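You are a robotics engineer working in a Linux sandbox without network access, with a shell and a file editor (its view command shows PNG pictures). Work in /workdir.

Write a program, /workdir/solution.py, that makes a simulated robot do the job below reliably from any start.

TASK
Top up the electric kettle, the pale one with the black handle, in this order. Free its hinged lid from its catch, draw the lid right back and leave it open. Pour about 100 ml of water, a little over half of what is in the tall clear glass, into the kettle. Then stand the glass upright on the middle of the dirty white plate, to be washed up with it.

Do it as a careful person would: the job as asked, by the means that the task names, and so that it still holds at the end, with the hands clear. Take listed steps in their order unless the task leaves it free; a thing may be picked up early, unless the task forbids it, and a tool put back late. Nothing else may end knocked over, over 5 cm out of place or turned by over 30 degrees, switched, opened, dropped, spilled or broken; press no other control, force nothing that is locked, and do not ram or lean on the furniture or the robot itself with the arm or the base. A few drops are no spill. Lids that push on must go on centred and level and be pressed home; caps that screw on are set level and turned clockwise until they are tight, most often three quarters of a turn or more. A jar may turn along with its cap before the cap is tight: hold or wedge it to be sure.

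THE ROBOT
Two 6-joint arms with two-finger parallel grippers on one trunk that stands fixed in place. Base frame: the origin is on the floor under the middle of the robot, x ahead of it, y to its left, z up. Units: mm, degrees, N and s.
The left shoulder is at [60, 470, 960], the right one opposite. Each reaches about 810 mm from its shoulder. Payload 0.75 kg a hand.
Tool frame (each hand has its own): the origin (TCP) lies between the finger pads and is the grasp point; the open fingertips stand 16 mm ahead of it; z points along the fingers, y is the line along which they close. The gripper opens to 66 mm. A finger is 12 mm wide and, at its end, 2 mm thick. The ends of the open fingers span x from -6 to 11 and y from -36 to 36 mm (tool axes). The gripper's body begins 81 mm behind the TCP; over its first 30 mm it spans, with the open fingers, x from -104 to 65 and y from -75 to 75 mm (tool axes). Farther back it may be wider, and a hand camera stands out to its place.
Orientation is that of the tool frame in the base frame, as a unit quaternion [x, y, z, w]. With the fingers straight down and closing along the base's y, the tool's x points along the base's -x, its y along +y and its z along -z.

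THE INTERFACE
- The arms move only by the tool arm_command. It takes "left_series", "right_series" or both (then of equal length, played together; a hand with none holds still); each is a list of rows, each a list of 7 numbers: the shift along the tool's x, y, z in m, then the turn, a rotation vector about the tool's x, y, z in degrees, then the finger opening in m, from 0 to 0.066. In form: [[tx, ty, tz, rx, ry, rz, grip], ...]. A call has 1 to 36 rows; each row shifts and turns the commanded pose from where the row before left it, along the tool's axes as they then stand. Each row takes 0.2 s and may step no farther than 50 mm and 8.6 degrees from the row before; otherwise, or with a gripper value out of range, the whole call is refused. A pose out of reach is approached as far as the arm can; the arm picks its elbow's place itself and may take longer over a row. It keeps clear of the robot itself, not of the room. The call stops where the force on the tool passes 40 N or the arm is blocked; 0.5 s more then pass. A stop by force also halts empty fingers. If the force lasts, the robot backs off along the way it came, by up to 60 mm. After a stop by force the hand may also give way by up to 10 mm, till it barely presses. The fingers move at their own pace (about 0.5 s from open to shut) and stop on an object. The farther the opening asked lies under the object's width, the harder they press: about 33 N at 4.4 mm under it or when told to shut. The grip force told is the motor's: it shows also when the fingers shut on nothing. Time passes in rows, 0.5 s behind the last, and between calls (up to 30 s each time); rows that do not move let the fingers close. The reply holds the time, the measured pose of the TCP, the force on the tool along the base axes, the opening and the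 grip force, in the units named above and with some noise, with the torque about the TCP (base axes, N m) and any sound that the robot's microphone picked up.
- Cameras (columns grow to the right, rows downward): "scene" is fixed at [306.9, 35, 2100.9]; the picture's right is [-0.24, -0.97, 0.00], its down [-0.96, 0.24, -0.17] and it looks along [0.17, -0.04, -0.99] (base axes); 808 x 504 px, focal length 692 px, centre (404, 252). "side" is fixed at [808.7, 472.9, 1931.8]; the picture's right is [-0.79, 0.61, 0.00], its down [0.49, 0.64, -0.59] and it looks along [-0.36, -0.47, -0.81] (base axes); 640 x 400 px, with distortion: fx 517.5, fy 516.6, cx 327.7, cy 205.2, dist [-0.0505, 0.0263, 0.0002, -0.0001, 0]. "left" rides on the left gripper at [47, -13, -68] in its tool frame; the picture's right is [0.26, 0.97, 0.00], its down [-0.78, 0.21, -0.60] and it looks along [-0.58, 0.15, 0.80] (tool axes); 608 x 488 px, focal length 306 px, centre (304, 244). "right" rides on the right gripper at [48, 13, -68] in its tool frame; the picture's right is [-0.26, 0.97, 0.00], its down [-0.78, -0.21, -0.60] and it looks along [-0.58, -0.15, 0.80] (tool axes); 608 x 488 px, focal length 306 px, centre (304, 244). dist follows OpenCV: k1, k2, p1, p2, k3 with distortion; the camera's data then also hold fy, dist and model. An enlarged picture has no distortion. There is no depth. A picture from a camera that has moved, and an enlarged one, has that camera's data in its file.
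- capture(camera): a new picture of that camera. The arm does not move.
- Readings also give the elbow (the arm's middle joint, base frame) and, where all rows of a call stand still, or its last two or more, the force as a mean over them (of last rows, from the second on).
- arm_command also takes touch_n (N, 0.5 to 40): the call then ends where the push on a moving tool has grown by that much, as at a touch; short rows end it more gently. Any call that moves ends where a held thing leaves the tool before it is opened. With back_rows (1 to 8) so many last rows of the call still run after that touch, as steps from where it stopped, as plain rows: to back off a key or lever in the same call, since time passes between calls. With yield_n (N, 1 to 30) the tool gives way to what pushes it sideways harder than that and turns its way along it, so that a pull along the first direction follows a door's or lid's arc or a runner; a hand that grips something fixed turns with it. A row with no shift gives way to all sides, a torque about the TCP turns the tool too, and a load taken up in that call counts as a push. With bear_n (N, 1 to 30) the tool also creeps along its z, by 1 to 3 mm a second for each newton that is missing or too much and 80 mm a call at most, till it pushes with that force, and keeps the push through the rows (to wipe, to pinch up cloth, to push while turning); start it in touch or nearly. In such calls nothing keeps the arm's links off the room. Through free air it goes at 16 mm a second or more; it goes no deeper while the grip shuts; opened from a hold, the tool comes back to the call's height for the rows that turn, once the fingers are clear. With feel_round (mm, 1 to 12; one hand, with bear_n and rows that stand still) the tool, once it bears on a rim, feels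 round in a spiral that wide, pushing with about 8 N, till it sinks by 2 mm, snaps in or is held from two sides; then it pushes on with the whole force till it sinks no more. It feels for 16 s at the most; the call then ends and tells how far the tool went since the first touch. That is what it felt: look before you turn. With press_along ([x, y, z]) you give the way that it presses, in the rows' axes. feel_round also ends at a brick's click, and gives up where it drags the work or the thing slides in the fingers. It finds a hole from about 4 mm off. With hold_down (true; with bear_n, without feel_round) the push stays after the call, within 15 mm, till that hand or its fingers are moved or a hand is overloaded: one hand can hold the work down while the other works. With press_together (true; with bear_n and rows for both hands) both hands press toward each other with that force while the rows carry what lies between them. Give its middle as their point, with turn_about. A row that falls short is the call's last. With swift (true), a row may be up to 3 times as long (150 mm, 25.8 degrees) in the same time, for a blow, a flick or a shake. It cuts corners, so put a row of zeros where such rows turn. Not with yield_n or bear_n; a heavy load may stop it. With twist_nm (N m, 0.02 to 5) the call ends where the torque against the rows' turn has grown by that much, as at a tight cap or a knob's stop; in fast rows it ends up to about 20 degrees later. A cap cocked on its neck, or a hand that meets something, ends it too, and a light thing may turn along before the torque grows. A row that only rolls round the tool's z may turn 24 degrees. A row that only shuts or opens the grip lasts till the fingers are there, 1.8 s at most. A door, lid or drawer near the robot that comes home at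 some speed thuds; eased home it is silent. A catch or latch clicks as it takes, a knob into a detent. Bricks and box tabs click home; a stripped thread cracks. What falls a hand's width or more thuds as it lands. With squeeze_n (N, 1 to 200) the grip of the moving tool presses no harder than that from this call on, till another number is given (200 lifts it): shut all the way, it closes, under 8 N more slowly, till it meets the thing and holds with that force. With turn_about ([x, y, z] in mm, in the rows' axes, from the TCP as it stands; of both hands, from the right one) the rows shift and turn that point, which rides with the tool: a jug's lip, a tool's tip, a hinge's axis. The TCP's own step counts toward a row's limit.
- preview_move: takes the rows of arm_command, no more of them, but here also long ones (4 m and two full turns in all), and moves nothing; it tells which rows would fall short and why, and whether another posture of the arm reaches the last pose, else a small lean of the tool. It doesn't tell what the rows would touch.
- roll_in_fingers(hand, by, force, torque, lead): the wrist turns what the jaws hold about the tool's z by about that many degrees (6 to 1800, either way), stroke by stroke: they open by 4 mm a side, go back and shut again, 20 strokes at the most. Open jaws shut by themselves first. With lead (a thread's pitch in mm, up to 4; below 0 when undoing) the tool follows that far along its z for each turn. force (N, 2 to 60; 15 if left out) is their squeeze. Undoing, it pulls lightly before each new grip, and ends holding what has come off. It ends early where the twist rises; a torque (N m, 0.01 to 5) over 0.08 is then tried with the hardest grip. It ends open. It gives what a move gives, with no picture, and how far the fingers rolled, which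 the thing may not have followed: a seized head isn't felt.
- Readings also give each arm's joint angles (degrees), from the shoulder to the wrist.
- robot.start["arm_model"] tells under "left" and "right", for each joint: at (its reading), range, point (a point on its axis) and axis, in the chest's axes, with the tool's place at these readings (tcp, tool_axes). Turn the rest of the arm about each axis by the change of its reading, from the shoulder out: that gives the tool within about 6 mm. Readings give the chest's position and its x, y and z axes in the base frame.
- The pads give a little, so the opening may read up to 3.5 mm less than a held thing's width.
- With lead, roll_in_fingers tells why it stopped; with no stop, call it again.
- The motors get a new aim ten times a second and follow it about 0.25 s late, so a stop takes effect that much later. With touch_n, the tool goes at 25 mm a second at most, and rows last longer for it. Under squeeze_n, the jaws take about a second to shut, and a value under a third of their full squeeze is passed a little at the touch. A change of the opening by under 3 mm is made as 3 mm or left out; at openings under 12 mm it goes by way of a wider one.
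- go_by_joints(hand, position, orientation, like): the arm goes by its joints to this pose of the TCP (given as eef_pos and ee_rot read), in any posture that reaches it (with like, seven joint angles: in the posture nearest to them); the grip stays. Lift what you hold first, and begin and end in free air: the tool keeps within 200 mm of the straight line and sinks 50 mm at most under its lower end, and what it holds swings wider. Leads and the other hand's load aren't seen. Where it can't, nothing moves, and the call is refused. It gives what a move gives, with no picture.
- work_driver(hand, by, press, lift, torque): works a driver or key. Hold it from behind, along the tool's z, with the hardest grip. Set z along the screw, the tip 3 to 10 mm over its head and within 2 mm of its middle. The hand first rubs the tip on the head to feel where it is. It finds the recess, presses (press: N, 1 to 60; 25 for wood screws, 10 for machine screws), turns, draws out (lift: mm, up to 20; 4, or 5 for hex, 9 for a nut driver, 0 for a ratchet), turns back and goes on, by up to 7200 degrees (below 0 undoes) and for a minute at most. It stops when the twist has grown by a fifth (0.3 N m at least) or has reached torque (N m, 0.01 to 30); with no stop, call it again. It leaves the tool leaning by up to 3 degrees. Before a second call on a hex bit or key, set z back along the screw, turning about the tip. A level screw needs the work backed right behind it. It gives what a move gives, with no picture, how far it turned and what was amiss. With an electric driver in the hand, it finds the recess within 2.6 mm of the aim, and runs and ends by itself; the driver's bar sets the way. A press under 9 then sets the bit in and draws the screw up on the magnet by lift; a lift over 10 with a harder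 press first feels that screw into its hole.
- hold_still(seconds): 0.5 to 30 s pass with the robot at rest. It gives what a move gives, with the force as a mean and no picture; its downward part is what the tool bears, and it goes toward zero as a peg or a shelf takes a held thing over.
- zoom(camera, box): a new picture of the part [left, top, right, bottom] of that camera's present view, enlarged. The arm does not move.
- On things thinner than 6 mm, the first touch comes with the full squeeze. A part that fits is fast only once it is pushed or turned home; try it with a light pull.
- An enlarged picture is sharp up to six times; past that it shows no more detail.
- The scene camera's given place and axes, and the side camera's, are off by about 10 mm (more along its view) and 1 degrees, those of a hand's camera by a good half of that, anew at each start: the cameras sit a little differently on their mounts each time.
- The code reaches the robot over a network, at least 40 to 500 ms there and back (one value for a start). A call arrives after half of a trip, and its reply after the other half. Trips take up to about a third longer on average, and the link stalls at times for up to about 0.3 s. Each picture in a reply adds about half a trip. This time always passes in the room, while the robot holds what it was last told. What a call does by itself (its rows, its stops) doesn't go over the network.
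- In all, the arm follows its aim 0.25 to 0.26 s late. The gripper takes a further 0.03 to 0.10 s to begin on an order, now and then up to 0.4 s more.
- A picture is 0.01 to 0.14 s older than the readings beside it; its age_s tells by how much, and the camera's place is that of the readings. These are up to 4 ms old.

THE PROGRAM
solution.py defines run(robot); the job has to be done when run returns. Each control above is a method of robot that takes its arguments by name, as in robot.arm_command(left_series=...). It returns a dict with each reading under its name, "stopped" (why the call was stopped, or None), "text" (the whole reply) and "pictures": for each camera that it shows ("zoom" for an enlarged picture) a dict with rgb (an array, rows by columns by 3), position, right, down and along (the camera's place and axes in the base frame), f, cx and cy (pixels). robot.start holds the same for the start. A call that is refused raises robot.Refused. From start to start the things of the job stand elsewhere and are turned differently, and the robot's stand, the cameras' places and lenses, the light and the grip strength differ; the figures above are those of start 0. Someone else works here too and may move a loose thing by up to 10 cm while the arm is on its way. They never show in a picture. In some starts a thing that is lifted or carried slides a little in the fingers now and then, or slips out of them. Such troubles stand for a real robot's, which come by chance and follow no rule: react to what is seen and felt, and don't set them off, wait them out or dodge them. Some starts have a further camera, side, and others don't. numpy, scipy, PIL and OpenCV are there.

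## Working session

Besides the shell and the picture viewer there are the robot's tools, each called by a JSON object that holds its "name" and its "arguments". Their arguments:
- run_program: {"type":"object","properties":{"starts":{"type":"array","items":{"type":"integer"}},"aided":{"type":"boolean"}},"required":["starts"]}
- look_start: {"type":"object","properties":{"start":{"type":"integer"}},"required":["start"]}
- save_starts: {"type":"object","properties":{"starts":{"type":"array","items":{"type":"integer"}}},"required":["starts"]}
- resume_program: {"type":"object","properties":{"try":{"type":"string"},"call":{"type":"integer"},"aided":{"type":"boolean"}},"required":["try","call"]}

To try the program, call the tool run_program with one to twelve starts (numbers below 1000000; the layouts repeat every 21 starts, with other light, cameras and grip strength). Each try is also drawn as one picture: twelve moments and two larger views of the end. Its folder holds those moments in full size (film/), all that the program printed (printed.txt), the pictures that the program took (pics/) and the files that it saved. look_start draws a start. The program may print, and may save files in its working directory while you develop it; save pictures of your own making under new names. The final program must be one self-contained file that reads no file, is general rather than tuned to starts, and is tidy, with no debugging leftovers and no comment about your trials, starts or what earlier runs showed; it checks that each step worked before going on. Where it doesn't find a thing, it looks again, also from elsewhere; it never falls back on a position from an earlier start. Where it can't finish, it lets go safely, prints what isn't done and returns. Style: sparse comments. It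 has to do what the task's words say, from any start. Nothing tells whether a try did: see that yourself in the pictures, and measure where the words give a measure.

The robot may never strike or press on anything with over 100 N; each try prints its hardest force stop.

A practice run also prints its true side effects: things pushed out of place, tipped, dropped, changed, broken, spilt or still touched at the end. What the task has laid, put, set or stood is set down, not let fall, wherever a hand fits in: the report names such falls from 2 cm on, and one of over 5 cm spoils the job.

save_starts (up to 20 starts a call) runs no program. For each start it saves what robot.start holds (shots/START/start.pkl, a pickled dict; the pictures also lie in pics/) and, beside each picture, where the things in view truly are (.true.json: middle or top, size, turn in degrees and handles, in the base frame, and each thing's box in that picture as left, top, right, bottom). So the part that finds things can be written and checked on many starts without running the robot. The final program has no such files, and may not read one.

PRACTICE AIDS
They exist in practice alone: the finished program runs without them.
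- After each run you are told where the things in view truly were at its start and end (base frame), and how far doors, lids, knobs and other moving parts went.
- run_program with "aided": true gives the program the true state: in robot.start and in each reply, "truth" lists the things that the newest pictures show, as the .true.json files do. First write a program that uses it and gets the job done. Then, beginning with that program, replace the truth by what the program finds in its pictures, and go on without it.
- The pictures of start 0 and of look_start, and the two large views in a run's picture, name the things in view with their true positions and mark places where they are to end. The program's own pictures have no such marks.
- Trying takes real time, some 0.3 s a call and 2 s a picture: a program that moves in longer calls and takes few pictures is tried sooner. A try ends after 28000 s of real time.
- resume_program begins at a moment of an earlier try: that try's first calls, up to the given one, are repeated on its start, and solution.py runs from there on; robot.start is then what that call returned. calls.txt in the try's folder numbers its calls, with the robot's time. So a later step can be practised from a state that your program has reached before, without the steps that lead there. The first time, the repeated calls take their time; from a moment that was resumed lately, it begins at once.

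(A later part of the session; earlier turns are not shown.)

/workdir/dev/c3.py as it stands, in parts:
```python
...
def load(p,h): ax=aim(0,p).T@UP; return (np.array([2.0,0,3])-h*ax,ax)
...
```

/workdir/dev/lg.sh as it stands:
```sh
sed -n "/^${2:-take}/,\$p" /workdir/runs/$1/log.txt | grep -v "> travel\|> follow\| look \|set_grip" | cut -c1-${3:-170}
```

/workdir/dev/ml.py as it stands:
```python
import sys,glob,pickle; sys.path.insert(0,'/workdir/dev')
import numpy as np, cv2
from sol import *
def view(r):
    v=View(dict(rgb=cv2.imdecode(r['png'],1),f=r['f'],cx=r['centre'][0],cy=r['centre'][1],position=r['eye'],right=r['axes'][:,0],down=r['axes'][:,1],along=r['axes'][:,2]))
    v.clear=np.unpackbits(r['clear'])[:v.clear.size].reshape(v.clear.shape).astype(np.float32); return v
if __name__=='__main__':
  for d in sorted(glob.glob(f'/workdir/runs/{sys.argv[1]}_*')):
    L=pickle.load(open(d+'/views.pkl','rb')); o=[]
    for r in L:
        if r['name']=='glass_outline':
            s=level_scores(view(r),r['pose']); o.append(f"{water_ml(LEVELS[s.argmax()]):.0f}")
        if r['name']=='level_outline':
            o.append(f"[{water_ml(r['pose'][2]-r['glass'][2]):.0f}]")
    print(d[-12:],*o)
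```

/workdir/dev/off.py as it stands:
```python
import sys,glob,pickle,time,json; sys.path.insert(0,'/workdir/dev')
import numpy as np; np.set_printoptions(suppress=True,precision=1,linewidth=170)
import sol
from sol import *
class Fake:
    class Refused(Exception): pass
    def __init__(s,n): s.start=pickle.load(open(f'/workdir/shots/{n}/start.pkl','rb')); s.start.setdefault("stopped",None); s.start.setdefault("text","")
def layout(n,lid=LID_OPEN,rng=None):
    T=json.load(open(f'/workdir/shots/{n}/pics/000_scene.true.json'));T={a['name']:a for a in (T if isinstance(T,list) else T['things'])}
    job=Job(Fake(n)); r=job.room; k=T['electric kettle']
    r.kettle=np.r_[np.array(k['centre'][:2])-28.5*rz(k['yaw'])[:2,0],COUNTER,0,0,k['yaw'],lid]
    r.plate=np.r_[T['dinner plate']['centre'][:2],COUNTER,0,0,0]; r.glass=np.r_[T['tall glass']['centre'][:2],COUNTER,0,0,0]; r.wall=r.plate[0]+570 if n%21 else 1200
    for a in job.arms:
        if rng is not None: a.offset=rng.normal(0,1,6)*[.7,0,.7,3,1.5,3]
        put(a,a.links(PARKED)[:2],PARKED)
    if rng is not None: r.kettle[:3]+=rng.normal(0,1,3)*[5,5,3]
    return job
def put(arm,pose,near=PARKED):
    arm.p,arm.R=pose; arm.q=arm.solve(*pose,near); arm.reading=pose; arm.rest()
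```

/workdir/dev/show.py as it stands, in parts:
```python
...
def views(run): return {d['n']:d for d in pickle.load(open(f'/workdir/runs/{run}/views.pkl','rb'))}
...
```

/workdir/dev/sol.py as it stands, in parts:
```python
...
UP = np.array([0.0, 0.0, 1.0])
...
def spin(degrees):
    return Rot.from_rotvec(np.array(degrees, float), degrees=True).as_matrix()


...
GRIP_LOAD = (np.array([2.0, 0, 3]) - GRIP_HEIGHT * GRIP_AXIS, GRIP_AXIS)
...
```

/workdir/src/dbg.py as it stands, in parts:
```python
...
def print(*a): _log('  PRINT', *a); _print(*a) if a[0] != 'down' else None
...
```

{"name": "run_program", "arguments": {"starts": [48,56,43,45,46,47,49,50,51,53,57,58], "aided": true}}

```text
start 48: the program ran to its end; ended at 388 s after 172 calls; force stops 0; side effects: none; picture: runs/028_start48/film.png
truly, at the start (base frame, mm): kettle lid middle [569.0, 190.0, 1109.0], turned to -0.0 degrees (shut 0.0, open 82.0); tall glass middle [557.0, -41.0, 985.0], turned 82.0 degrees; electric kettle middle [563.0, 218.0, 1008.0], turned 102.0 degrees; plate top [530.0, -270.0, 916.0], turned -90.0 degrees; dinner plate middle [530.0, -270.0, 922.0], turned -90.0 degrees; dish brush middle [660.0, -455.0, 930.0], turned -82.0 degrees
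truly, at the end (base frame, mm): kettle lid middle [558.0, 237.0, 1166.0], turned to 81.8 degrees (shut 0.0, open 82.0); tall glass middle [530.0, -274.0, 991.0], turned 38.0 degrees; electric kettle middle [563.0, 216.0, 1008.0], turned 102.0 degrees; plate top [530.0, -270.0, 916.0], turned -90.0 degrees; dinner plate middle [530.0, -270.0, 922.0], turned -90.0 degrees; dish brush middle [660.0, -455.0, 930.0], turned -82.0 degrees
truly, parts that move: kettle lid turns from 0 (shut) to 82 (open) degrees: -0 at the start, -0 to 82 on the way, 81.8 at the end; cutlery drawer slides from 0 (shut) to 420 (open) mm: 0 at the start, 0 to 0 on the way, 0 at the end; kettle switch turns from 0 (shut) to 14 (open) degrees: -0 at the start, -0 to -0 on the way, 0 at the end
swing_lid:l grasp:l 169ml 169ml tip:l 67ml(t78.5 m67) set_down:l grasp:r set_down:r

start 56: the program ran to its end; ended at 482 s after 236 calls; force stops 0; side effects: none; picture: runs/028_start56/film.png
truly, at the start (base frame, mm): kettle lid middle [565.0, 278.0, 1109.0], turned to -0.0 degrees (shut 0.0, open 82.0); tall glass middle [645.0, -33.0, 985.0], turned 136.0 degrees; electric kettle middle [537.0, 285.0, 1008.0], turned 168.0 degrees; plate top [530.0, -270.0, 916.0], turned -90.0 degrees; kettle switch middle [534.0, 384.0, 932.0], turned to -0.0 degrees (shut 0.0, open 14.0); dinner plate middle [530.0, -270.0, 922.0], turned -90.0 degrees; dish brush middle [660.0, -455.0, 930.0], turned -82.0 degrees
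truly, at the end (base frame, mm): kettle lid middle [513.0, 292.0, 1166.0], turned to 81.8 degrees (shut 0.0, open 82.0); tall glass middle [531.0, -272.0, 991.0], turned 120.0 degrees; electric kettle middle [534.0, 288.0, 1008.0], turned 169.0 degrees; plate top [530.0, -270.0, 916.0], turned -90.0 degrees; kettle switch middle [530.0, 388.0, 932.0], turned to 0.0 degrees (shut 0.0, open 14.0); dinner plate middle [530.0, -270.0, 922.0], turned -90.0 degrees; dish brush middle [660.0, -455.0, 930.0], turned -82.0 degrees
truly, parts that move: kettle lid turns from 0 (shut) to 82 (open) degrees: -0 at the start, -0 to 82 on the way, 81.8 at the end; kettle switch turns from 0 (shut) to 14 (open) degrees: -0 at the start, -0 to -0 on the way, 0 at the end; dial turns from 0 (shut) to 355 (open) degrees: 0 at the start, 0 to 0 on the way, 0 at the end
swing_lid:l set_down:r grasp:r! grasp:r set_down:r grasp:l 171ml 171ml tip:l 73ml(t78.2 m69) set_down:l grasp:r set_down:r

start 43: the program ran to its end; ended at 415 s after 205 calls; force stops 0; side effects: none; picture: runs/028_start43/film.png
truly, at the start (base frame, mm): kettle lid middle [589.0, 206.0, 1109.0], turned to -0.0 degrees (shut 0.0, open 82.0); tall glass middle [591.0, -119.0, 985.0], turned 101.0 degrees; electric kettle middle [580.0, 179.0, 1008.0], turned -106.0 degrees; plate top [530.0, -370.0, 916.0], turned -90.0 degrees; dinner plate middle [530.0, -370.0, 922.0], turned -90.0 degrees; kettle switch middle [481.0, 182.0, 932.0], turned to -0.0 degrees (shut 0.0, open 14.0); dial middle [670.0, 570.0, 958.0], turned to 0.0 degrees (shut 0.0, open 355.0); dish brush middle [660.0, -555.0, 930.0], turned -82.0 degrees; kitchen timer middle [670.0, 570.0, 927.0], turned -65.0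 degrees
truly, at the end (base frame, mm): kettle lid middle [574.0, 158.0, 1166.0], turned to 82.0 degrees (shut 0.0, open 82.0); tall glass middle [531.0, -373.0, 991.0], turned 86.0 degrees; electric kettle middle [579.0, 180.0, 1008.0], turned -106.0 degrees; plate top [530.0, -370.0, 916.0], turned -90.0 degrees; dinner plate middle [530.0, -370.0, 922.0], turned -90.0 degrees; dial middle [670.0, 570.0, 958.0], turned to 0.0 degrees (shut 0.0, open 355.0)
truly, parts that move: kettle lid turns from 0 (shut) to 82 (open) degrees: -0 at the start, -0 to 82 on the way, 82 at the end; kettle switch turns from 0 (shut) to 14 (open) degrees: -0 at the start, -0 to -0 on the way, 0 at the end; dial turns from 0 (shut) to 355 (open) degrees: 0 at the start, 0 to 0 on the way, 0 at the end; cutlery drawer slides from 0 (shut) to 420 (open) mm: 0 at the start, 0 to 0 on the way, 0 at the end
swing_lid:l grasp:r set_down:r grasp:l 171ml 171ml tip:l 79ml(t78.1 m70) set_down:l grasp:r set_down:r

start 45: the program ran to its end; ended at 372 s after 170 calls; force stops 0; side effects: none; picture: runs/028_start45/film.png
truly, at the start (base frame, mm): kettle lid middle [585.0, 238.0, 1109.0], turned to -0.0 degrees (shut 0.0, open 82.0); tall glass middle [559.0, 33.0, 985.0], turned 123.0 degrees; electric kettle middle [609.0, 223.0, 1008.0], turned -30.0 degrees; plate top [580.0, -220.0, 916.0], turned -90.0 degrees; dinner plate middle [580.0, -220.0, 922.0], turned -90.0 degrees
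truly, at the end (base frame, mm): kettle lid middle [630.0, 212.0, 1166.0], turned to 81.8 degrees (shut 0.0, open 82.0); tall glass middle [578.0, -222.0, 991.0], turned 89.0 degrees; electric kettle middle [611.0, 223.0, 1008.0], turned -30.0 degrees; plate top [580.0, -220.0, 916.0], turned -90.0 degrees
truly, parts that move: kettle lid turns from 0 (shut) to 82 (open) degrees: -0 at the start, -0 to 82 on the way, 81.8 at the end; kettle switch turns from 0 (shut) to 14 (open) degrees: -0 at the start, -0 to -0 on the way, 0 at the end
swing_lid:l grasp:l 171ml 171ml tip:l 74ml(t78.2 m70) set_down:l grasp:r set_down:r

start 46: the program ran to its end; ended at 419 s after 174 calls; force stops 0; side effects: none; picture: runs/028_start46/film.png
truly, at the start (base frame, mm): kettle lid middle [411.0, 102.0, 1109.0], turned to -0.0 degrees (shut 0.0, open 82.0); tall glass middle [438.0, -144.0, 985.0], turned 158.0 degrees; electric kettle middle [428.0, 79.0, 1008.0], turned -53.0 degrees; plate top [430.0, -370.0, 916.0], turned -90.0 degrees; dinner plate middle [430.0, -370.0, 922.0], turned -90.0 degrees; dial middle [570.0, 570.0, 958.0], turned to 0.0 degrees (shut 0.0, open 355.0); dish brush middle [560.0, -555.0, 930.0], turned -82.0 degrees; kitchen timer middle [570.0, 570.0, 927.0], turned -65.0 degrees; fork middle [625.0, -555.0, 921.0], turned -87.0 degrees; cutlery drawer middle [489.0, -468.0, 774.0], slid to 0.0 (shut 0.0, open 420.0)
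truly, at the end (base frame, mm): kettle lid middle [443.0, 58.0, 1166.0], turned to 81.9 degrees (shut 0.0, open 82.0); tall glass middle [430.0, -368.0, 991.0], turned 164.0 degrees; electric kettle middle [430.0, 76.0, 1008.0], turned -54.0 degrees; plate top [430.0, -370.0, 916.0], turned -90.0 degrees; dinner plate middle [430.0, -370.0, 922.0], turned -90.0 degrees; dial middle [570.0, 570.0, 958.0], turned to 0.0 degrees (shut 0.0, open 355.0); dish brush middle [560.0, -555.0, 930.0], turned -82.0 degrees; kitchen timer middle [570.0, 570.0, 927.0], turned -65.0 degrees; fork middle [625.0, -555.0, 921.0], turned -87.0 degrees
truly, parts that move: kettle lid turns from 0 (shut) to 82 (open) degrees: -0 at the start, -0 to 82 on the way, 81.9 at the end; dial turns from 0 (shut) to 355 (open) degrees: 0 at the start, 0 to 0 on the way, 0 at the end; cutlery drawer slides from 0 (shut) to 420 (open) mm: 0 at the start, 0 to 0 on the way, 0 at the end; kettle switch turns from 0 (shut) to 14 (open) degrees: -0 at the start, -0 to -0 on the way, 0 at the end
swing_lid:l grasp:l 175ml 175ml tip:l 71ml(t78.1 m70) set_down:l grasp:r set_down:r

start 47: the program ran to its end; ended at 445 s after 203 calls; force stops 0; side effects: none; picture: runs/028_start47/film.png
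truly, at the start (base frame, mm): kettle lid middle [505.0, 238.0, 1109.0], turned to -0.0 degrees (shut 0.0, open 82.0); tall glass middle [623.0, -15.0, 985.0], turned -67.0 degrees; electric kettle middle [533.0, 241.0, 1008.0], turned 8.0 degrees; plate top [530.0, -270.0, 916.0], turned -90.0 degrees; dinner plate middle [530.0, -270.0, 922.0], turned -90.0 degrees; dish brush middle [660.0, -455.0, 930.0], turned -82.0 degrees
truly, at the end (base frame, mm): kettle lid middle [556.0, 245.0, 1166.0], turned to 81.9 degrees (shut 0.0, open 82.0); tall glass middle [531.0, -272.0, 991.0], turned -126.0 degrees; electric kettle middle [535.0, 241.0, 1008.0], turned 9.0 degrees; plate top [530.0, -270.0, 916.0], turned -90.0 degrees; dinner plate middle [530.0, -270.0, 922.0], turned -90.0 degrees; dish brush middle [660.0, -455.0, 930.0], turned -82.0 degrees
truly, parts that move: kettle lid turns from 0 (shut) to 82 (open) degrees: -0 at the start, -0 to 82 on the way, 81.9 at the end; kettle switch turns from 0 (shut) to 14 (open) degrees: -0 at the start, -0 to -0 on the way, 0 at the end
swing_lid:l set_down:l grasp:l! grasp:l 172ml 172ml tip:l 79ml(t78.3 m68) set_down:l grasp:r set_down:r

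start 49: the program ran to its end; ended at 404 s after 189 calls; force stops 0; side effects: none; picture: runs/028_start49/film.png
truly, at the start (base frame, mm): kettle lid middle [367.0, 38.0, 1109.0], turned to -0.0 degrees (shut 0.0, open 82.0); tall glass middle [519.0, -167.0, 985.0], turned 144.0 degrees; electric kettle middle [390.0, 54.0, 1008.0], turned 37.0 degrees; plate top [430.0, -370.0, 916.0], turned -90.0 degrees; dinner plate middle [430.0, -370.0, 922.0], turned -90.0 degrees; dial middle [570.0, 570.0, 958.0], turned to 0.0 degrees (shut 0.0, open 355.0); dish brush middle [560.0, -555.0, 930.0], turned -82.0 degrees; kitchen timer middle [570.0, 570.0, 927.0], turned -65.0 degrees; fork middle [625.0, -555.0, 921.0], turned -87.0 degrees; cutlery drawer middle [489.0, -468.0, 774.0], slid to 0.0 (shut 0.0, open 420.0)
truly, at the end (base frame, mm): kettle lid middle [406.0, 67.0, 1166.0], turned to 81.8 degrees (shut 0.0, open 82.0); tall glass middle [431.0, -370.0, 991.0], turned 95.0 degrees; electric kettle middle [389.0, 54.0, 1008.0], turned 37.0 degrees; plate top [430.0, -370.0, 916.0], turned -90.0 degrees; dinner plate middle [430.0, -370.0, 922.0], turned -90.0 degrees; dial middle [570.0, 570.0, 958.0], turned to 0.0 degrees (shut 0.0, open 355.0); kitchen timer middle [570.0, 570.0, 927.0], turned -65.0 degrees; dish brush middle [560.0, -555.0, 930.0], turned -82.0 degrees; fork middle [625.0, -555.0, 921.0], turned -87.0 degrees
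truly, parts that move: kettle lid turns from 0 (shut) to 82 (open) degrees: -0 at the start, -0 to 82 on the way, 81.8 at the end; dial turns from 0 (shut) to 355 (open) degrees: 0 at the start, 0 to 0 on the way, 0 at the end; cutlery drawer slides from 0 (shut) to 420 (open) mm: 0 at the start, 0 to 0 on the way, 0 at the end; kettle switch turns from 0 (shut) to 14 (open) degrees: -0 at the start, -0 to -0 on the way, 0 at the end
swing_lid:l grasp:r 166ml 166ml tip:r TROUBLE the glass slides in the fingers set_down:r grasp:r 74ml(t78.9 m63) set_down:r

start 50: the program ran to its end; ended at 386 s after 170 calls; force stops 0; side effects: none; picture: runs/028_start50/film.png
truly, at the start (base frame, mm): kettle lid middle [403.0, 176.0, 1109.0], turned to -0.0 degrees (shut 0.0, open 82.0); tall glass middle [429.0, -13.0, 985.0], turned -7.0 degrees; electric kettle middle [431.0, 182.0, 1008.0], turned 14.0 degrees; plate top [430.0, -270.0, 916.0], turned -90.0 degrees; dinner plate middle [430.0, -270.0, 922.0], turned -90.0 degrees; dish brush middle [560.0, -455.0, 930.0], turned -82.0 degrees; dial middle [570.0, 670.0, 958.0], turned to 0.0 degrees (shut 0.0, open 355.0); kitchen timer middle [570.0, 670.0, 927.0], turned -65.0 degrees; fork middle [625.0, -455.0, 921.0], turned -87.0 degrees; cutlery drawer middle [489.0, -369.0, 774.0], slid to 0.0 (shut 0.0, open 420.0)
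truly, at the end (base frame, mm): kettle lid middle [451.0, 187.0, 1166.0], turned to 81.9 degrees (shut 0.0, open 82.0); tall glass middle [431.0, -270.0, 991.0], turned -82.0 degrees; electric kettle middle [430.0, 182.0, 1008.0], turned 13.0 degrees; plate top [430.0, -270.0, 916.0], turned -90.0 degrees; dish brush middle [560.0, -455.0, 930.0], turned -82.0 degrees; dinner plate middle [430.0, -270.0, 922.0], turned -90.0 degrees; dial middle [570.0, 670.0, 958.0], turned to 0.0 degrees (shut 0.0, open 355.0); fork middle [625.0, -455.0, 921.0], turned -87.0 degrees; kitchen timer middle [570.0, 670.0, 927.0], turned -65.0 degrees
truly, parts that move: kettle lid turns from 0 (shut) to 82 (open) degrees: -0 at the start, -0 to 82 on the way, 81.9 at the end; dial turns from 0 (shut) to 355 (open) degrees: 0 at the start, 0 to 0 on the way, 0 at the end; cutlery drawer slides from 0 (shut) to 420 (open) mm: 0 at the start, 0 to 0 on the way, 0 at the end; kettle switch turns from 0 (shut) to 14 (open) degrees: -0 at the start, -0 to -0 on the way, 0 at the end
swing_lid:l grasp:l 171ml 171ml tip:l 71ml(t77.9 m72) set_down:l grasp:r set_down:r

start 51: the program ran to its end; ended at 336 s after 170 calls; force stops 0; side effects: none; picture: runs/028_start51/film.png
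truly, at the start (base frame, mm): kettle lid middle [604.0, 325.0, 1109.0], turned to -0.0 degrees (shut 0.0, open 82.0); tall glass middle [536.0, 29.0, 985.0], turned 172.0 degrees; electric kettle middle [606.0, 353.0, 1008.0], turned 86.0 degrees; plate top [480.0, -220.0, 916.0], turned -90.0 degrees; dinner plate middle [480.0, -220.0, 922.0], turned -90.0 degrees; dish brush middle [610.0, -405.0, 930.0], turned -82.0 degrees; fork middle [675.0, -405.0, 921.0], turned -87.0 degrees
truly, at the end (base frame, mm): kettle lid middle [606.0, 374.0, 1166.0], turned to 81.9 degrees (shut 0.0, open 82.0); tall glass middle [479.0, -223.0, 991.0], turned 153.0 degrees; electric kettle middle [605.0, 352.0, 1008.0], turned 86.0 degrees; plate top [480.0, -220.0, 916.0], turned -90.0 degrees; dish brush middle [610.0, -405.0, 930.0], turned -82.0 degrees; dinner plate middle [480.0, -220.0, 922.0], turned -90.0 degrees
truly, parts that move: kettle lid turns from 0 (shut) to 82 (open) degrees: -0 at the start, -0 to 82 on the way, 81.9 at the end; cutlery drawer slides from 0 (shut) to 420 (open) mm: 0 at the start, 0 to 0 on the way, 0 at the end; kettle switch turns from 0 (shut) to 14 (open) degrees: -0 at the start, -0 to -0 on the way, 0 at the end; dial turns from 0 (shut) to 355 (open) degrees: 0 at the start, 0 to 0 on the way, 0 at the end
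swing_lid:l grasp:l 172ml 172ml tip:l 76ml(t78.0 m71) set_down:l grasp:r set_down:r

start 53: the program ran to its end; ended at 463 s after 190 calls; force stops 0; side effects: none; picture: runs/028_start53/film.png
truly, at the start (base frame, mm): kettle lid middle [563.0, 280.0, 1109.0], turned to -0.0 degrees (shut 0.0, open 82.0); tall glass middle [616.0, 0.0, 985.0], turned -135.0 degrees; electric kettle middle [589.0, 269.0, 1008.0], turned -22.0 degrees; plate top [580.0, -220.0, 916.0], turned -90.0 degrees; dinner plate middle [580.0, -220.0, 922.0], turned -90.0 degrees
truly, at the end (base frame, mm): kettle lid middle [612.0, 261.0, 1166.0], turned to 81.9 degrees (shut 0.0, open 82.0); tall glass middle [580.0, -222.0, 991.0], turned -162.0 degrees; electric kettle middle [592.0, 268.0, 1008.0], turned -22.0 degrees; plate top [580.0, -220.0, 916.0], turned -90.0 degrees
truly, parts that move: kettle lid turns from 0 (shut) to 82 (open) degrees: -0 at the start, -0 to 82 on the way, 81.9 at the end; kettle switch turns from 0 (shut) to 14 (open) degrees: -0 at the start, -0 to -0 on the way, 0 at the end; dial turns from 0 (shut) to 355 (open) degrees: 0 at the start, 0 to 0 on the way, 0 at the end
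swing_lid:l grasp:l! grasp:l 171ml 171ml tip:l 76ml(t78.3 m68) set_down:l TROUBLE the left arm did not get there: out of reach grasp:r set_down:r

start 57: the program ran to its end; ended at 356 s after 176 calls; force stops 0; side effects: none; picture: runs/028_start57/film.png
truly, at the start (base frame, mm): kettle lid middle [409.0, 105.0, 1109.0], turned to -0.0 degrees (shut 0.0, open 82.0); tall glass middle [487.0, -61.0, 985.0], turned -113.0 degrees; electric kettle middle [425.0, 128.0, 1008.0], turned 57.0 degrees; plate top [430.0, -270.0, 916.0], turned -90.0 degrees; dinner plate middle [430.0, -270.0, 922.0], turned -90.0 degrees; dish brush middle [560.0, -455.0, 930.0], turned -82.0 degrees; dial middle [570.0, 670.0, 958.0], turned to 0.0 degrees (shut 0.0, open 355.0); fork middle [625.0, -455.0, 921.0], turned -87.0 degrees; kitchen timer middle [570.0, 670.0, 927.0], turned -65.0 degrees; cutlery drawer middle [489.0, -369.0, 774.0], slid to 0.0 (shut 0.0, open 420.0)
truly, at the end (base frame, mm): kettle lid middle [437.0, 142.0, 1166.0], turned to 81.9 degrees (shut 0.0, open 82.0); tall glass middle [427.0, -271.0, 991.0], turned -126.0 degrees; electric kettle middle [425.0, 124.0, 1008.0], turned 56.0 degrees; plate top [430.0, -270.0, 916.0], turned -90.0 degrees; dish brush middle [560.0, -455.0, 930.0], turned -82.0 degrees; dinner plate middle [430.0, -270.0, 922.0], turned -90.0 degrees; dial middle [570.0, 670.0, 958.0], turned to 0.0 degrees (shut 0.0, open 355.0); fork middle [625.0, -455.0, 921.0], turned -87.0 degrees; kitchen timer middle [570.0, 670.0, 927.0], turned -65.0 degrees
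truly, parts that move: kettle lid turns from 0 (shut) to 82 (open) degrees: -0 at the start, -0 to 82 on the way, 81.9 at the end; dial turns from 0 (shut) to 355 (open) degrees: 0 at the start, 0 to 0 on the way, 0 at the end; cutlery drawer slides from 0 (shut) to 420 (open) mm: 0 at the start, 0 to 0 on the way, 0 at the end; kettle switch turns from 0 (shut) to 14 (open) degrees: -0 at the start, -0 to -0 on the way, 0 at the end
swing_lid:l set_down:r grasp:r! grasp:r 169ml 169ml tip:r 71ml(t78.4 m68) set_down:r

start 58: the program ran to its end; ended at 469 s after 209 calls; force stops 0; side effects: none; picture: runs/028_start58/film.png
truly, at the start (base frame, mm): kettle lid middle [369.0, 92.0, 1109.0], turned to -0.0 degrees (shut 0.0, open 82.0); tall glass middle [532.0, -69.0, 985.0], turned -117.0 degrees; electric kettle middle [361.0, 65.0, 1008.0], turned -105.0 degrees; plate top [430.0, -320.0, 916.0], turned -90.0 degrees; dinner plate middle [430.0, -320.0, 922.0], turned -90.0 degrees; dish brush middle [560.0, -505.0, 930.0], turned -82.0 degrees; dial middle [570.0, 620.0, 958.0], turned to 0.0 degrees (shut 0.0, open 355.0); kitchen timer middle [570.0, 620.0, 927.0], turned -65.0 degrees; fork middle [625.0, -505.0, 921.0], turned -87.0 degrees; cutlery drawer middle [489.0, -418.0, 774.0], slid to 0.0 (shut 0.0, open 420.0)
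truly, at the end (base frame, mm): kettle lid middle [353.0, 46.0, 1166.0], turned to 81.8 degrees (shut 0.0, open 82.0); tall glass middle [424.0, -320.0, 991.0], turned -155.0 degrees; electric kettle middle [359.0, 67.0, 1008.0], turned -106.0 degrees; plate top [430.0, -320.0, 916.0], turned -90.0 degrees; dinner plate middle [430.0, -320.0, 922.0], turned -90.0 degrees; dish brush middle [560.0, -505.0, 930.0], turned -82.0 degrees; dial middle [570.0, 620.0, 958.0], turned to 0.0 degrees (shut 0.0, open 355.0); kitchen timer middle [570.0, 620.0, 927.0], turned -65.0 degrees; fork middle [625.0, -505.0, 921.0], turned -87.0 degrees
truly, parts that move: kettle lid turns from 0 (shut) to 82 (open) degrees: -0 at the start, -0 to 82 on the way, 81.8 at the end; dial turns from 0 (shut) to 355 (open) degrees: 0 at the start, 0 to 0 on the way, 0 at the end; cutlery drawer slides from 0 (shut) to 420 (open) mm: 0 at the start, 0 to 0 on the way, 0 at the end; kettle switch turns from 0 (shut) to 14 (open) degrees: -0 at the start, -0 to -0 on the way, 0 at the end
swing_lid:l grasp:r set_down:r grasp:l 170ml 170ml tip:l 72ml(t78.5 m67) set_down:l grasp:r set_down:r
```

```bash
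cd /workdir; python3 dev/ml.py 028; grep -n -B7 -A6 "SHORT" runs/028_start53/log.txt | cut -c1-240; sh dev/lg.sh 028_start49 line_up 200 | head -34
```

```text
/028_start43 178 179 175 116 173 [171] [172] [172] 176 173 255 175 [171] [173] [171] [79] [76] 85 89 82 80 [84] [72] [77] 84
/028_start45 178 178 174 262 174 [171] [170] [171] [74] [79] 82 89 82 80 [78] [79] [153] 82
/028_start46 180 178 166 175 177 [176] [176] [175] [71] [73] 77 84 76 76 [75] [75] [77] 78
/028_start47 177 177 175 175 173 [172] [175] [174] 180 176 175 176 [172] [173] [172] [79] [65] 83 82 79 79 [78] [78] [78] 81
/028_start48 177 178 175 177 173 [168] [170] [175] [67] [66] 76 87 81 76 [66] [68] [72] 75
/028_start49 180 178 145 109 175 [166] [167] [177] [122] [111] 180 37 74 80 72 71 [76] [75] [74] [73] 73
/028_start50 178 178 171 258 175 [172] [172] [171] [71] [71] 81 78 77 75 [76] [76] [76] 79
/028_start51 179 176 177 177 175 [172] [172] [171] [76] [56] 82 81 78 78 [78] [78] [74] 82
/028_start53 178 178 173 174 176 178 173 174 177 [170] [171] [162] [76] [55] 91 87 85 84 [82] [82] [81] 88
/028_start56 178 180 164 175 113 [169] [177] [222] 180 175 174 173 [171] [171] [171] 178 173 173 175 [172] [175] [171] [73] [70] 81 87 81 79 [75] [78] [77] 80
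/028_start57 180 180 175 175 173 [170] [176] [177] 180 175 175 174 [168] [169] [171] [36] [71] [69] 71
/028_start58 178 179 176 175 51 [175] [170] [173] 179 173 173 164 [159] [161] [155] [72] [65] 82 87 81 81 [78] [35] [76] 84
181-  -> settle ('left', ([-45.1,  25.1,  96.3,  -0.1, -16.9,   0.1]), ([-0.5,  0.7,  1.2]), ([-0. , -0.2, -0.2]), 'lead', ([ 0.9, 10.6,  4.3]))
182-  -> follow ('left', ([-45.1,  27.1,  97. ,   0.2, -19.9,  -0.1]), ([-0. , -0.1,  3.2]))
183-  -> follow ('left', ([-45.1,  27.3,  97.2,   0. , -20.9,   0. ]), ([ 0.2, -0.3,  8.1]))
184-  -> set_grip 66.1
185-  -> follow ('left', ([-45.2,  20.7, 108.8,  -1. , -24.8,   0.7]), ([ 0.3,  0.5, -3.6]))
186-  -> follow ('left', ([-45.2,   7.8, 123.9,  -1.1, -27. ,   0.9]), ([ 1. ,  0.1, -2.4]))
187-pick_up right
188:  SHORT ["left hand out of reach, approached as far as the arm can: row 14 (row 14: the arm can't take that pose from this posture; short by 8.0 mm and 1.0 degrees)"]
189-  TROUBLE in travel the left arm did not get there: out of reach
190-  TROUBLE in pick_up the left arm did not get there: out of reach
191-  TROUBLE in take the left arm did not get there: out of reach
192-  TROUBLE in stand_glass the left arm did not get there: out of reach
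193-let_go
194-  -> regain ('left', ([-28. , -25. , 122.1,  -7.3,   2.3,   7. ]), ([-0.8,  0.3, -2.2]))
line_up right
  likeness 1.0
carry right
  #42 held_outline [ 403.9 -110.7 1005.4    0.3    0.1   -0. ] sharp 0.15 err [ 1.   0.9 -1.6] tilt 0
  #43 level 84.0 ml 177.2 score 0.52
  -> see_load [(([ 3.3, -0.4,  4.5]), ([-55.5,  -0.4, -14.3]), 60.8)]
  -> water_seen (None, np.float64(166.3), 0.0)
  -> water_seen (None, np.float64(166.3), 0.0)
tip right <<run_path>.Pour object at 0x7f1f26578cd0> 78.79044357049683
  likeness 0.99
  #45 held_outline [ 417.7 -146.8 1095.4  -56.1  -20.9    0.3] sharp 0.17 err [  9.8 -22.1 -16. ] tilt 59
  -> see_load [(([29.8, -0.2, 11.9]), ([-55.4,   0.2, -14.5]), 60.8)]
  -> settle ('right', ([ 70.3,   7.7,  86.1, -68. ,  56.4,  17.8]), ([-0.4, -1.7, -1.1]), ([ 0.3, -0.2, -0.7]), 'lead', ([ 1.2, 10. , -4.3]))
line_up right <<run_path>.Pour object at 0x7f1f26578cd0>
  #47 held_outline [ 404.6 -110.9 1018.4    0.5    0.2    0. ] sharp 0.14 err [  0.8   1.5 -21.6] tilt 1
  #48 level 62.2 ml 122.0 score 0.43
  -> see_load [(([22.5, -0.3,  9.9]), ([-55.4,  -0.2, -14.5]), 60.5)]
  TROUBLE in line_up the glass slides in the fingers
  TROUBLE in top_up the glass slides in the fingers
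let_go
set_down right [ 513.7 -140.   910. ]
carry right
  #50 held_outline [ 514.2 -143.2  964.6   -0.3    0.4    0. ] sharp 0.15 err [  1.7   0.3 -17.4] tilt 1
  #51 level 58.0 ml 111.3 score 0.49
  -> see_load [(([18.4, -0.2,  8.8]), ([-55.5,  -0.1, -14.2]), 60.5)]
  -> settle ('right', ([ 35.8,  12. , 113.9,  -0.7, -21.5,   0.3]), ([ 0.7, -1.1,  0.8]), ([ 0. , -0. ,  0.1]), 'lead', ([0.6, 9.5, 4.3]))
  likeness 0.99
top_up
take right
pick_up right
see_glass right
  #53 glass_outline [ 589.8 -174.6  889.1    0.     0.     0. ] sharp 0.12 err [ 75.8 -33.6 -20.9] tilt 0
  #55 glass_outline [ 518.3 -139.8  890.7    0.     0.     0. ] sharp 0.12 err [  4.3   1.2 -19.3] tilt 0
  #57 glass_outline [ 517.4 -140.7  909.8    0.     0.     0. ] sharp 0.31 err [ 3.4  0.3 -0.2] tilt 0
```

```bash
cd /workdir; for s in 47 56 57; do echo == $s; sh dev/lg.sh 028_start$s top_up 200 | grep -v "level\|glass_outline" | head -24; done
```

```text
== 47
top_up
take left
pick_up left
see_glass left
grasp left 18 [564.3  32.  913.3]
  -> settle ('left', ([ -48.1,   43.1,   68.4,  103.3,   24.3, -111.4]), ([ 0.3,  0.6, -1.3]), ([-0. , -0.3,  0.5]), 'lead', ([-1.2, 15.4, -4.3]))
  #36 held_outline [620.9 -16.3 911.1  -0.4  -0.2   0. ] sharp 0.20 err [-3.4  0.2  1.1] tilt 0
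  -> see_load [(([ 3.9, -0.6,  3.2]), ([-55.5,  -0. , -14.3]), 60.6)]
  #39 held_outline [565.3  33.5 923.1   1.1   0.3  -0. ] sharp 0.21 err [-3.3  0.  -1. ] tilt 2
  -> see_load [(([33.3, -0.3,  9.6]), ([-55.6,  -1.1, -14. ]), 61.0)]
set_down left [567.9  30.8 910.8]
carry left
  #42 held_outline [567.3  30.  961.4  -0.7   0.4  -0. ] sharp 0.15 err [-3.1 -0.1 -0.6] tilt 1
  -> see_load [(([32.8, -0.1,  9.7]), ([-55.6,  -1.1, -14. ]), 61.0)]
  -> settle ('left', ([ -51.8,   36.1,   70.6,   86.7,   39.6, -100.1]), ([-0.1,  0.2,  1.4]), ([ 0.2, -0.8,  0.7]), 'lead', ([-1.2, 11.6,  4.3]))
see_glass left
grasp left 30 [564.1  50.8 911.4]
  -> settle ('left', ([ -54.4,   34. ,   84.9,  101.6,   41.3, -118.2]), ([-0.6,  0.4,  1.4]), ([ 0.1, -0.3,  0.4]), 'lead', ([ 1.2, 11.2, -4.3]))
  #53 held_outline [563.7  30.2 911.6  -0.1   0.2  -0. ] sharp 0.17 err [-3.  -0.7  1.6] tilt 0
  -> see_load [(([1.8, 0. , 4.2]), ([-55.6,  -0.1, -13.8]), 60.1)]
  #56 held_outline [564.5  50.1 953.2  -0.3   0.7   0. ] sharp 0.19 err [-2.5 -0.5  0.2] tilt 1
  -> see_load [(([ 2.9, -0.2,  4.1]), ([-55.5,  -0.1, -14.2]), 60.1)]
line_up left
  likeness 0.97
== 56
top_up
take left
pick_up right
see_glass right
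grasp right 0 [583.  -52.9 913.2]
  -> settle ('right', ([ 36.8,  36.9,  79.4,   0.8, -11.9,  -0.8]), ([-0. , -0.9, -0.5]), ([-0.2, -0.3,  0.1]), 'lead', ([ 1.5, 13.3, -4.3]))
  #36 held_outline [640.7 -34.6 914.6  -0.1   0.1   0. ] sharp 0.12 err [-4.2 -1.5  4.6] tilt 0
  -> see_load [(([1.8, 0.4, 3.8]), ([-55.6,   0. , -13.9]), 60.3)]
  #39 held_outline [582.8 -54.7 921.8  -1.   -0.1   0. ] sharp 0.18 err [-4.3 -2.4  1.8] tilt 2
  -> see_load [(([34.8, -0.1, 11.6]), ([-55.5,   0.8, -14.3]), 61.0)]
set_down right [583.2 -52.6 912.4]
carry right
  #42 held_outline [583.7 -53.6 913.4   0.2   0.    0. ] sharp 0.19 err [-4.3 -2.8  2.4] tilt 1
  -> see_load [(([86.2, -0.5, 25.6]), ([-55.5,   0.4, -14.3]), 62.1)]
  -> settle ('right', ([38.6, 25.3, 78.3, -1.7,  1.3,  2.3]), ([ 0.6,  0.4, -1.1]), ([-0. , -0.4, -0.1]), 'lead', ([  2.3, -12.5, -11.2]))
see_glass right
grasp right 0 [582.2 -52.2 912.8]
  -> settle ('right', ([ 38.5,  27.2,  96.6,  -0.9, -19.6,   0.9]), ([-0.4, -0.9,  1.4]), ([ 0.2, -0.1, -0. ]), 'lead', ([ 1.2, 10.6, -4.3]))
  #53 held_outline [583.4 -51.2 913.9   0.2  -0.3  -0. ] sharp 0.15 err [-4.  -1.4  3.9] tilt 0
  -> see_load [(([2. , 0.2, 4.5]), ([-55.5,   0. , -14.3]), 60.2)]
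  #56 held_outline [584.  -52.4 955.1  -0.3   0.2   0. ] sharp 0.16 err [-3.8 -2.   4.1] tilt 1
  -> see_load [(([2.1, 0.1, 4.7]), ([-55.4,   0.1, -14.7]), 60.2)]
set_down right [530.1   0.  910. ]
carry right
== 57
top_up
take right
pick_up right
see_glass right
grasp right 0 [488.6 -61.3 910.2]
  -> settle ('right', ([ 43.7,  16.6, 115.8,   0.2, -28.1,  -0.1]), ([-1.1, -0.4, -0.4]), ([-0. , -0.3, -0.1]), 'lead', ([-0.6, 11.6, -4.3]))
  #36 held_outline [489.8 -59.8 911.    0.   -0.2  -0. ] sharp 0.14 err [2.4 0.2 1. ] tilt 0
  -> see_load [(([1.7, 0.3, 4.1]), ([-55.5,   0.3, -14.1]), 60.2)]
  #39 held_outline [492.6 -61.3 910.3  -0.3   0.1  -0. ] sharp 0.16 err [ 2.7  0.1 -1.7] tilt 1
  -> see_load [(([47.2, -0. , 16.9]), ([-55.5,   0.3, -14.1]), 61.4)]
set_down right [489.8 -60.9 909.3]
carry right
  #42 held_outline [488.3 -62.8 956.   -0.4   0.5  -0. ] sharp 0.18 err [ 2.9  0.8 -1. ] tilt 1
  -> see_load [(([47.1,  0.1, 16.7]), ([-55.6,   0.1, -13.9]), 61.4)]
  -> settle ('right', ([ 43.4,  13.9, 104.3,   0.2, -13.3,  -0.2]), ([ 0.6, -2.3,  0.8]), ([-0.2, -0.9,  0. ]), 'lead', ([-1.2,  9.9,  4.3]))
see_glass right
grasp right 0 [489.3 -63.5 909.6]
  -> settle ('right', ([ 43.5,  16.2, 116.1,  -0.1, -28.1,  -0.1]), ([-0.9, -0.1,  0.9]), ([ 0.1, -0.2,  0.2]), 'lead', ([-0.4,  9.5, -4.3]))
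  #53 held_outline [490.2 -62.3 911.7  -0.3  -0.    0. ] sharp 0.15 err [2.2 0.1 1.7] tilt 0
  -> see_load [(([1.7, 0.2, 3.8]), ([-55.6,   0.3, -13.7]), 60.2)]
  #56 held_outline [490.6 -63.1 955.5  -0.5   0.3   0. ] sharp 0.15 err [3.  0.6 1.5] tilt 1
  -> see_load [(([1.8, 0.1, 4.1]), ([-55.6,   0.3, -13.9]), 60.2)]
line_up right
  likeness 0.99
```

```bash
cd /workdir; python3 dev/show.py s=1.15 c=2 028_start49 42 45 47 50
```

```text
(no output)
```

View /workdir/pics/z.png

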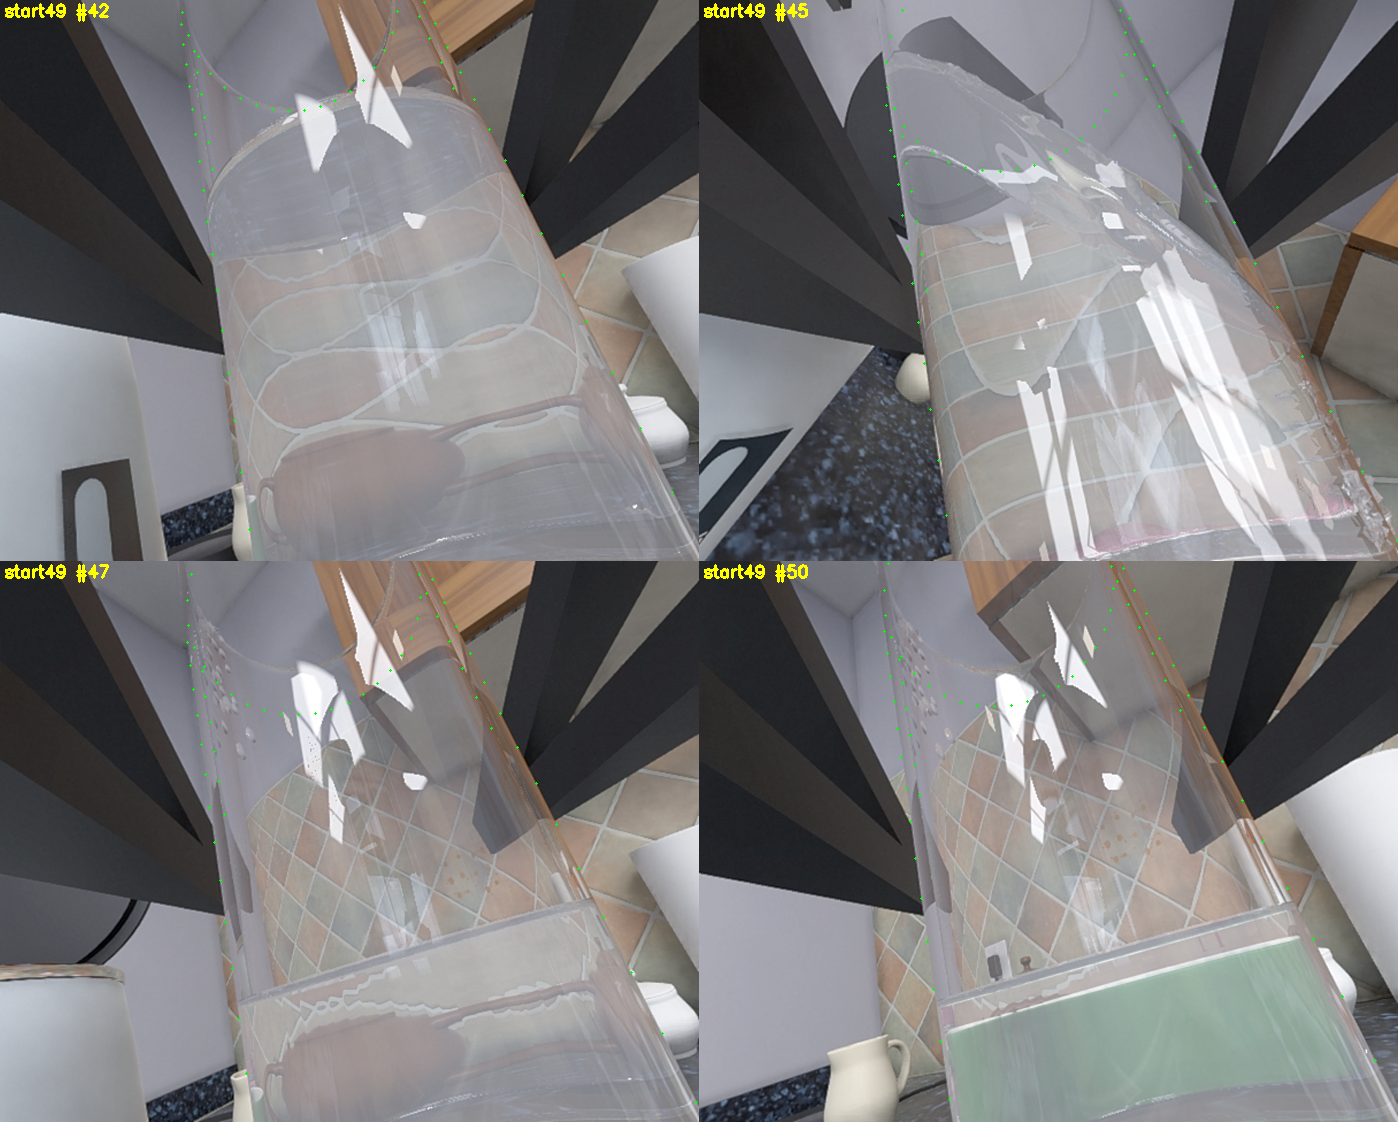

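```bash
cd /workdir; cat > dev/h0.py <<'E'
from off import *
from ml import view
D=[]
for d in sorted(glob.glob('/workdir/runs/02[1258]_*')):
    try: L=pickle.load(open(d+'/views.pkl','rb'))
    except Exception: continue
    rows=[]
    for a,r in zip(L,L[1:]):
        if r['name']=='held_outline' and 'p' in a and 'tall glass' in r['T']:
            t=r['T']['tall glass']; r=dict(r); r.update(p=a['p'],R=a['R'],arm=a['arm'],run=d[-11:],true=np.array(t['centre'],float),ttilt=t.get('tilt',0)); del r['T']
            ax=spin(r['pose'][3:])@UP; r['err']=r['pose'][:3]+75*ax-r['true']; r['ax']=ax; rows.append(r)
    for r in rows:
        r['bias']=np.median([s['err'] for s in rows if s['arm']==r['arm']],0)
        r['axerr']=(r['err']-r['bias'])@r['ax']
        r['slide']=(r['p']+r['R']@GRIP_LOAD[0]-(r['true']+r['bias']-75*r['ax']))@r['ax']
    D+=rows
pickle.dump(D,open('/workdir/dev/held.pkl','wb')); print(len(D))
for r in D:
    if abs(r['axerr'])>4 or abs(r['slide'])>7: print(r['run'],r['n'],f"axerr {r['axerr']:.1f} slide {r['slide']:.1f} tilt {r['ttilt']}")
E
cd dev; python3 h0.py
```

```text
307
/021_start7 63 axerr 1.9 slide 9.7 tilt 1
022_start48 52 axerr 5.9 slide 0.5 tilt 2
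022_start48 55 axerr 7.4 slide 2.6 tilt 57
022_start48 57 axerr 6.9 slide 1.4 tilt 3
022_start48 62 axerr -4.5 slide 1.6 tilt 2
022_start52 69 axerr 5.1 slide 1.3 tilt 71
022_start56 39 axerr -1.0 slide 32.2 tilt 2
022_start56 42 axerr -1.6 slide 32.5 tilt 1
022_start56 123 axerr 4.1 slide 9.3 tilt 2
025_start42 75 axerr 5.3 slide 0.4 tilt 0
025_start56 73 axerr -0.1 slide 7.5 tilt 69
025_start56 75 axerr 5.7 slide 10.3 tilt 4
025_start56 78 axerr -0.4 slide 10.6 tilt 3
025_start60 52 axerr 0.6 slide 8.2 tilt 3
025_start60 57 axerr -0.6 slide 7.1 tilt 2
028_start45 50 axerr -0.3 slide 9.0 tilt 2
028_start45 69 axerr 0.5 slide 55.9 tilt 2
028_start47 39 axerr -1.9 slide 30.1 tilt 2
028_start47 42 axerr -1.5 slide 30.0 tilt 1
028_start47 67 axerr 6.1 slide 2.8 tilt 1
028_start49 36 axerr 5.0 slide 2.4 tilt 0
028_start49 39 axerr 4.7 slide 2.1 tilt 1
028_start49 45 axerr -27.7 slide 1.5 tilt 59
028_start49 47 axerr -19.4 slide 2.3 tilt 1
028_start49 50 axerr -15.1 slide 2.3 tilt 1
028_start51 50 axerr 6.7 slide 1.3 tilt 1
028_start56 39 axerr -2.1 slide 31.8 tilt 2
028_start56 42 axerr -1.5 slide 85.7 tilt 1
028_start56 84 axerr 1.7 slide 7.6 tilt 4
028_start57 39 axerr -0.6 slide 46.7 tilt 1
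028_start57 42 axerr 0.1 slide 47.2 tilt 1
028_start57 59 axerr -0.1 slide 10.8 tilt 4
028_start57 62 axerr -0.6 slide 10.8 tilt 1
028_start57 65 axerr -0.1 slide 14.2 tilt 59
028_start57 67 axerr -0.9 slide 13.6 tilt 2
028_start57 72 axerr 0.4 slide 15.2 tilt 0
```

```bash
cd /workdir; tail -42 runs/028_start45/log.txt | grep -v " look " | cut -c1-200; echo; sh dev/lg.sh 028_start57 line_up 200 | grep "held\|see_load\|^[a-z]"
```

```text
  #59 glass_outline [522.5  21.1 910.3   0.    0.    0. ] sharp 0.19 err [-1.5  1.1  0.3] tilt 0
  -> follow ('right', ([ 46.6,  28.4,  94.9,   0.1, -19.4,   0.1]), ([ 1.2, -1.6,  2.7]))
  -> settle ('right', ([ 46.8,  28.5,  94.9,   0.8, -19.4,  -0.5]), ([-0.3, -0.1,  0.9]), ([-0.2,  0.1, -0.2]), 'lead', ([ 0.6, 12.7, -4.3]))
  -> follow ('right', ([ 46.8,  33.4,  85.6,   0.4, -15.2,  -0.2]), ([-1. , -0.2,  3.2]))
  -> set_grip 61.0
  #61 held_outline [522.3  21.8 911.4  -0.6   0.4  -0. ] sharp 0.12 err [-1.2  1.6  1.4] tilt 0
  #62 level 44.8 ml 78.1 score 0.40
  -> see_load [(([ 3.8, -0.2,  4.8]), ([-55.7,   0. , -13.3]), 61.0)]
  -> follow ('right', ([46.7, 29.9, 82.2, -3. , -7.3,  2.9]), ([-1. ,  0.9, -4.1]))
  #64 held_outline [521.9  21.6 955.1  -1.    0.7   0. ] sharp 0.10 err [-1.2  1.9  1. ] tilt 1
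  #65 level 45.0 ml 78.8 score 0.38
  -> see_load [(([ 3.7, -0.3,  4.9]), ([-55.7,   0.1, -13.4]), 61.0)]
  #66 find_plate [ 567.3 -213.   921.2    0.     0.     0. ] 1.15
  -> plate_from_above [ 576.8 -219.4  915.8    0.     0.     0. ]
set_down right [ 576.8 -219.4  921.8] <bound method Job.plate_middle of <<run_path>.Job object at 0x7f8cd13fc830>>
carry right
  -> follow ('right', ([ 26.1,  10.9, 109.1,   0.5, -16.3,  -0.3]), ([-1.9,  0.9,  1.6]))
  #67 find_plate [ 566.7 -212.5  932.7    0.     0.     0. ] 1.09
  -> plate_from_above [ 575.7 -219.9  915.8    0.     0.     0. ]
  #69 held_outline [ 571.6 -218.   919.     1.4   -0.2   -0. ] sharp 0.20 err [-1.6  1.2  1.9] tilt 2
  #70 level 74.5 ml 153.0 score 0.33
  -> see_load [(([56.3,  1.1, 13.9]), ([-55.5,  -1.1, -14.3]), 61.0)]
  -> follow ('right', ([ 25.8,  10.6, 105.7,  -1.7, -11.3,   0.6]), ([ 0.6,  0.5, -4.3]))
  -> settle ('right', ([ 25.8,  10.2, 105.4,   0.5, -11. ,  -1.7]), ([ 1.4, -0.9,  0.9]), ([-0.1, -0.1,  0.1]), 'lead', ([ -1.2, -12.6,  -5.7]))
  -> follow ('right', ([ 25.8,  11.3, 107.7,   0.8, -14.4,  -2. ]), ([-1.3, -1.9,  2.7]))
  -> follow ('right', ([ 25.8,  11.7, 107.9,   1.2, -15.3,  -2.4]), ([-0.5, -1.8,  5.5]))
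  -> set_grip 66.1
  -> follow ('right', ([ 25.7,   4.4, 117.9,  -0.9, -17.2,  -0.2]), ([-0.5, -0.7, -1.9]))
  -> follow ('right', ([ 25.7,  -9.8, 130.3,   0.5, -16. ,  -1.6]), ([ 0.3, -1.3, -0.4]))
see_glass right
  -> travel ('right', ([ 26.2, -14.3, 103. ,  -0.3,  50.3,   0.3]), ([-1.5,  0.8,  2. ]))
  #72 glass_outline [ 575.9 -220.3  917.6    0.     0.     0. ] sharp 0.24 err [-2.1  1.7  1.6] tilt 0
  -> travel ('left', ([ -0.5, -43.8, 111.9,   0.9,  45.2,  -0.9]), ([ 0. , -0.8, -0.4]))
  -> travel ('right', ([ -1. , -43.9, 111.9,   1.7,  45.4,  -1.7]), ([-0.5, -1.2, -1.1]))
  #73 find_plate [ 567.3 -212.9  921.3    0.     0.     0. ] 1.15
  -> plate_from_above [ 576.8 -219.4  915.8    0.     0.     0. ]
  likeness 0.99

line_up right
carry right
  #59 held_outline [260.5 171.1 999.9   2.3  -1.2  -0. ] sharp 0.18 err [ 1.9  0.1 -1.2] tilt 4
  -> see_load [(([12.3, -0. ,  6.3]), ([-54.9,   0.3, -16.5]), 60.5)]
carry right
  #62 held_outline [ 261.4  169.8 1008.3    0.9    0.1   -0. ] sharp 0.16 err [ 2.6  0.7 -1.7] tilt 1
  -> see_load [(([12.5,  0.2,  7.1]), ([-54.6,   0.1, -17.2]), 60.5)]
tip right <<run_path>.Pour object at 0x7f9c87ca6150> 78.4909066433349
  #65 held_outline [ 244.8  185.3 1098.6   29.    50.3   -5. ] sharp 0.19 err [ 4.3  1.9 -2.6] tilt 59
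  -> see_load [(([13.5, -0.6, 10.6]), ([-52.9,   0.6, -22. ]), 60.5)]
line_up right <<run_path>.Pour object at 0x7f9c87ca6150>
  #67 held_outline [ 256.2  164.9 1011.    -0.4    1.7    0. ] sharp 0.15 err [ 2.5  1.4 -2. ] tilt 2
  -> see_load [(([14.6,  0.1,  9. ]), ([-53.3,   0.3, -20.9]), 60.5)]
stand_glass
take right
set_down right [ 429.9 -270.   919.6] <bound method Job.plate_middle of <<run_path>.Job object at 0x7f9c88bed550>>
carry right
  #72 held_outline [ 431.1 -271.   970.3    0.2   -0.4   -0. ] sharp 0.15 err [ 2.5  0.8 -0.7] tilt 0
  -> see_load [(([14.7,  0.1,  9.4]), ([-53.1,   0.3, -21.6]), 60.5)]
see_glass right
```

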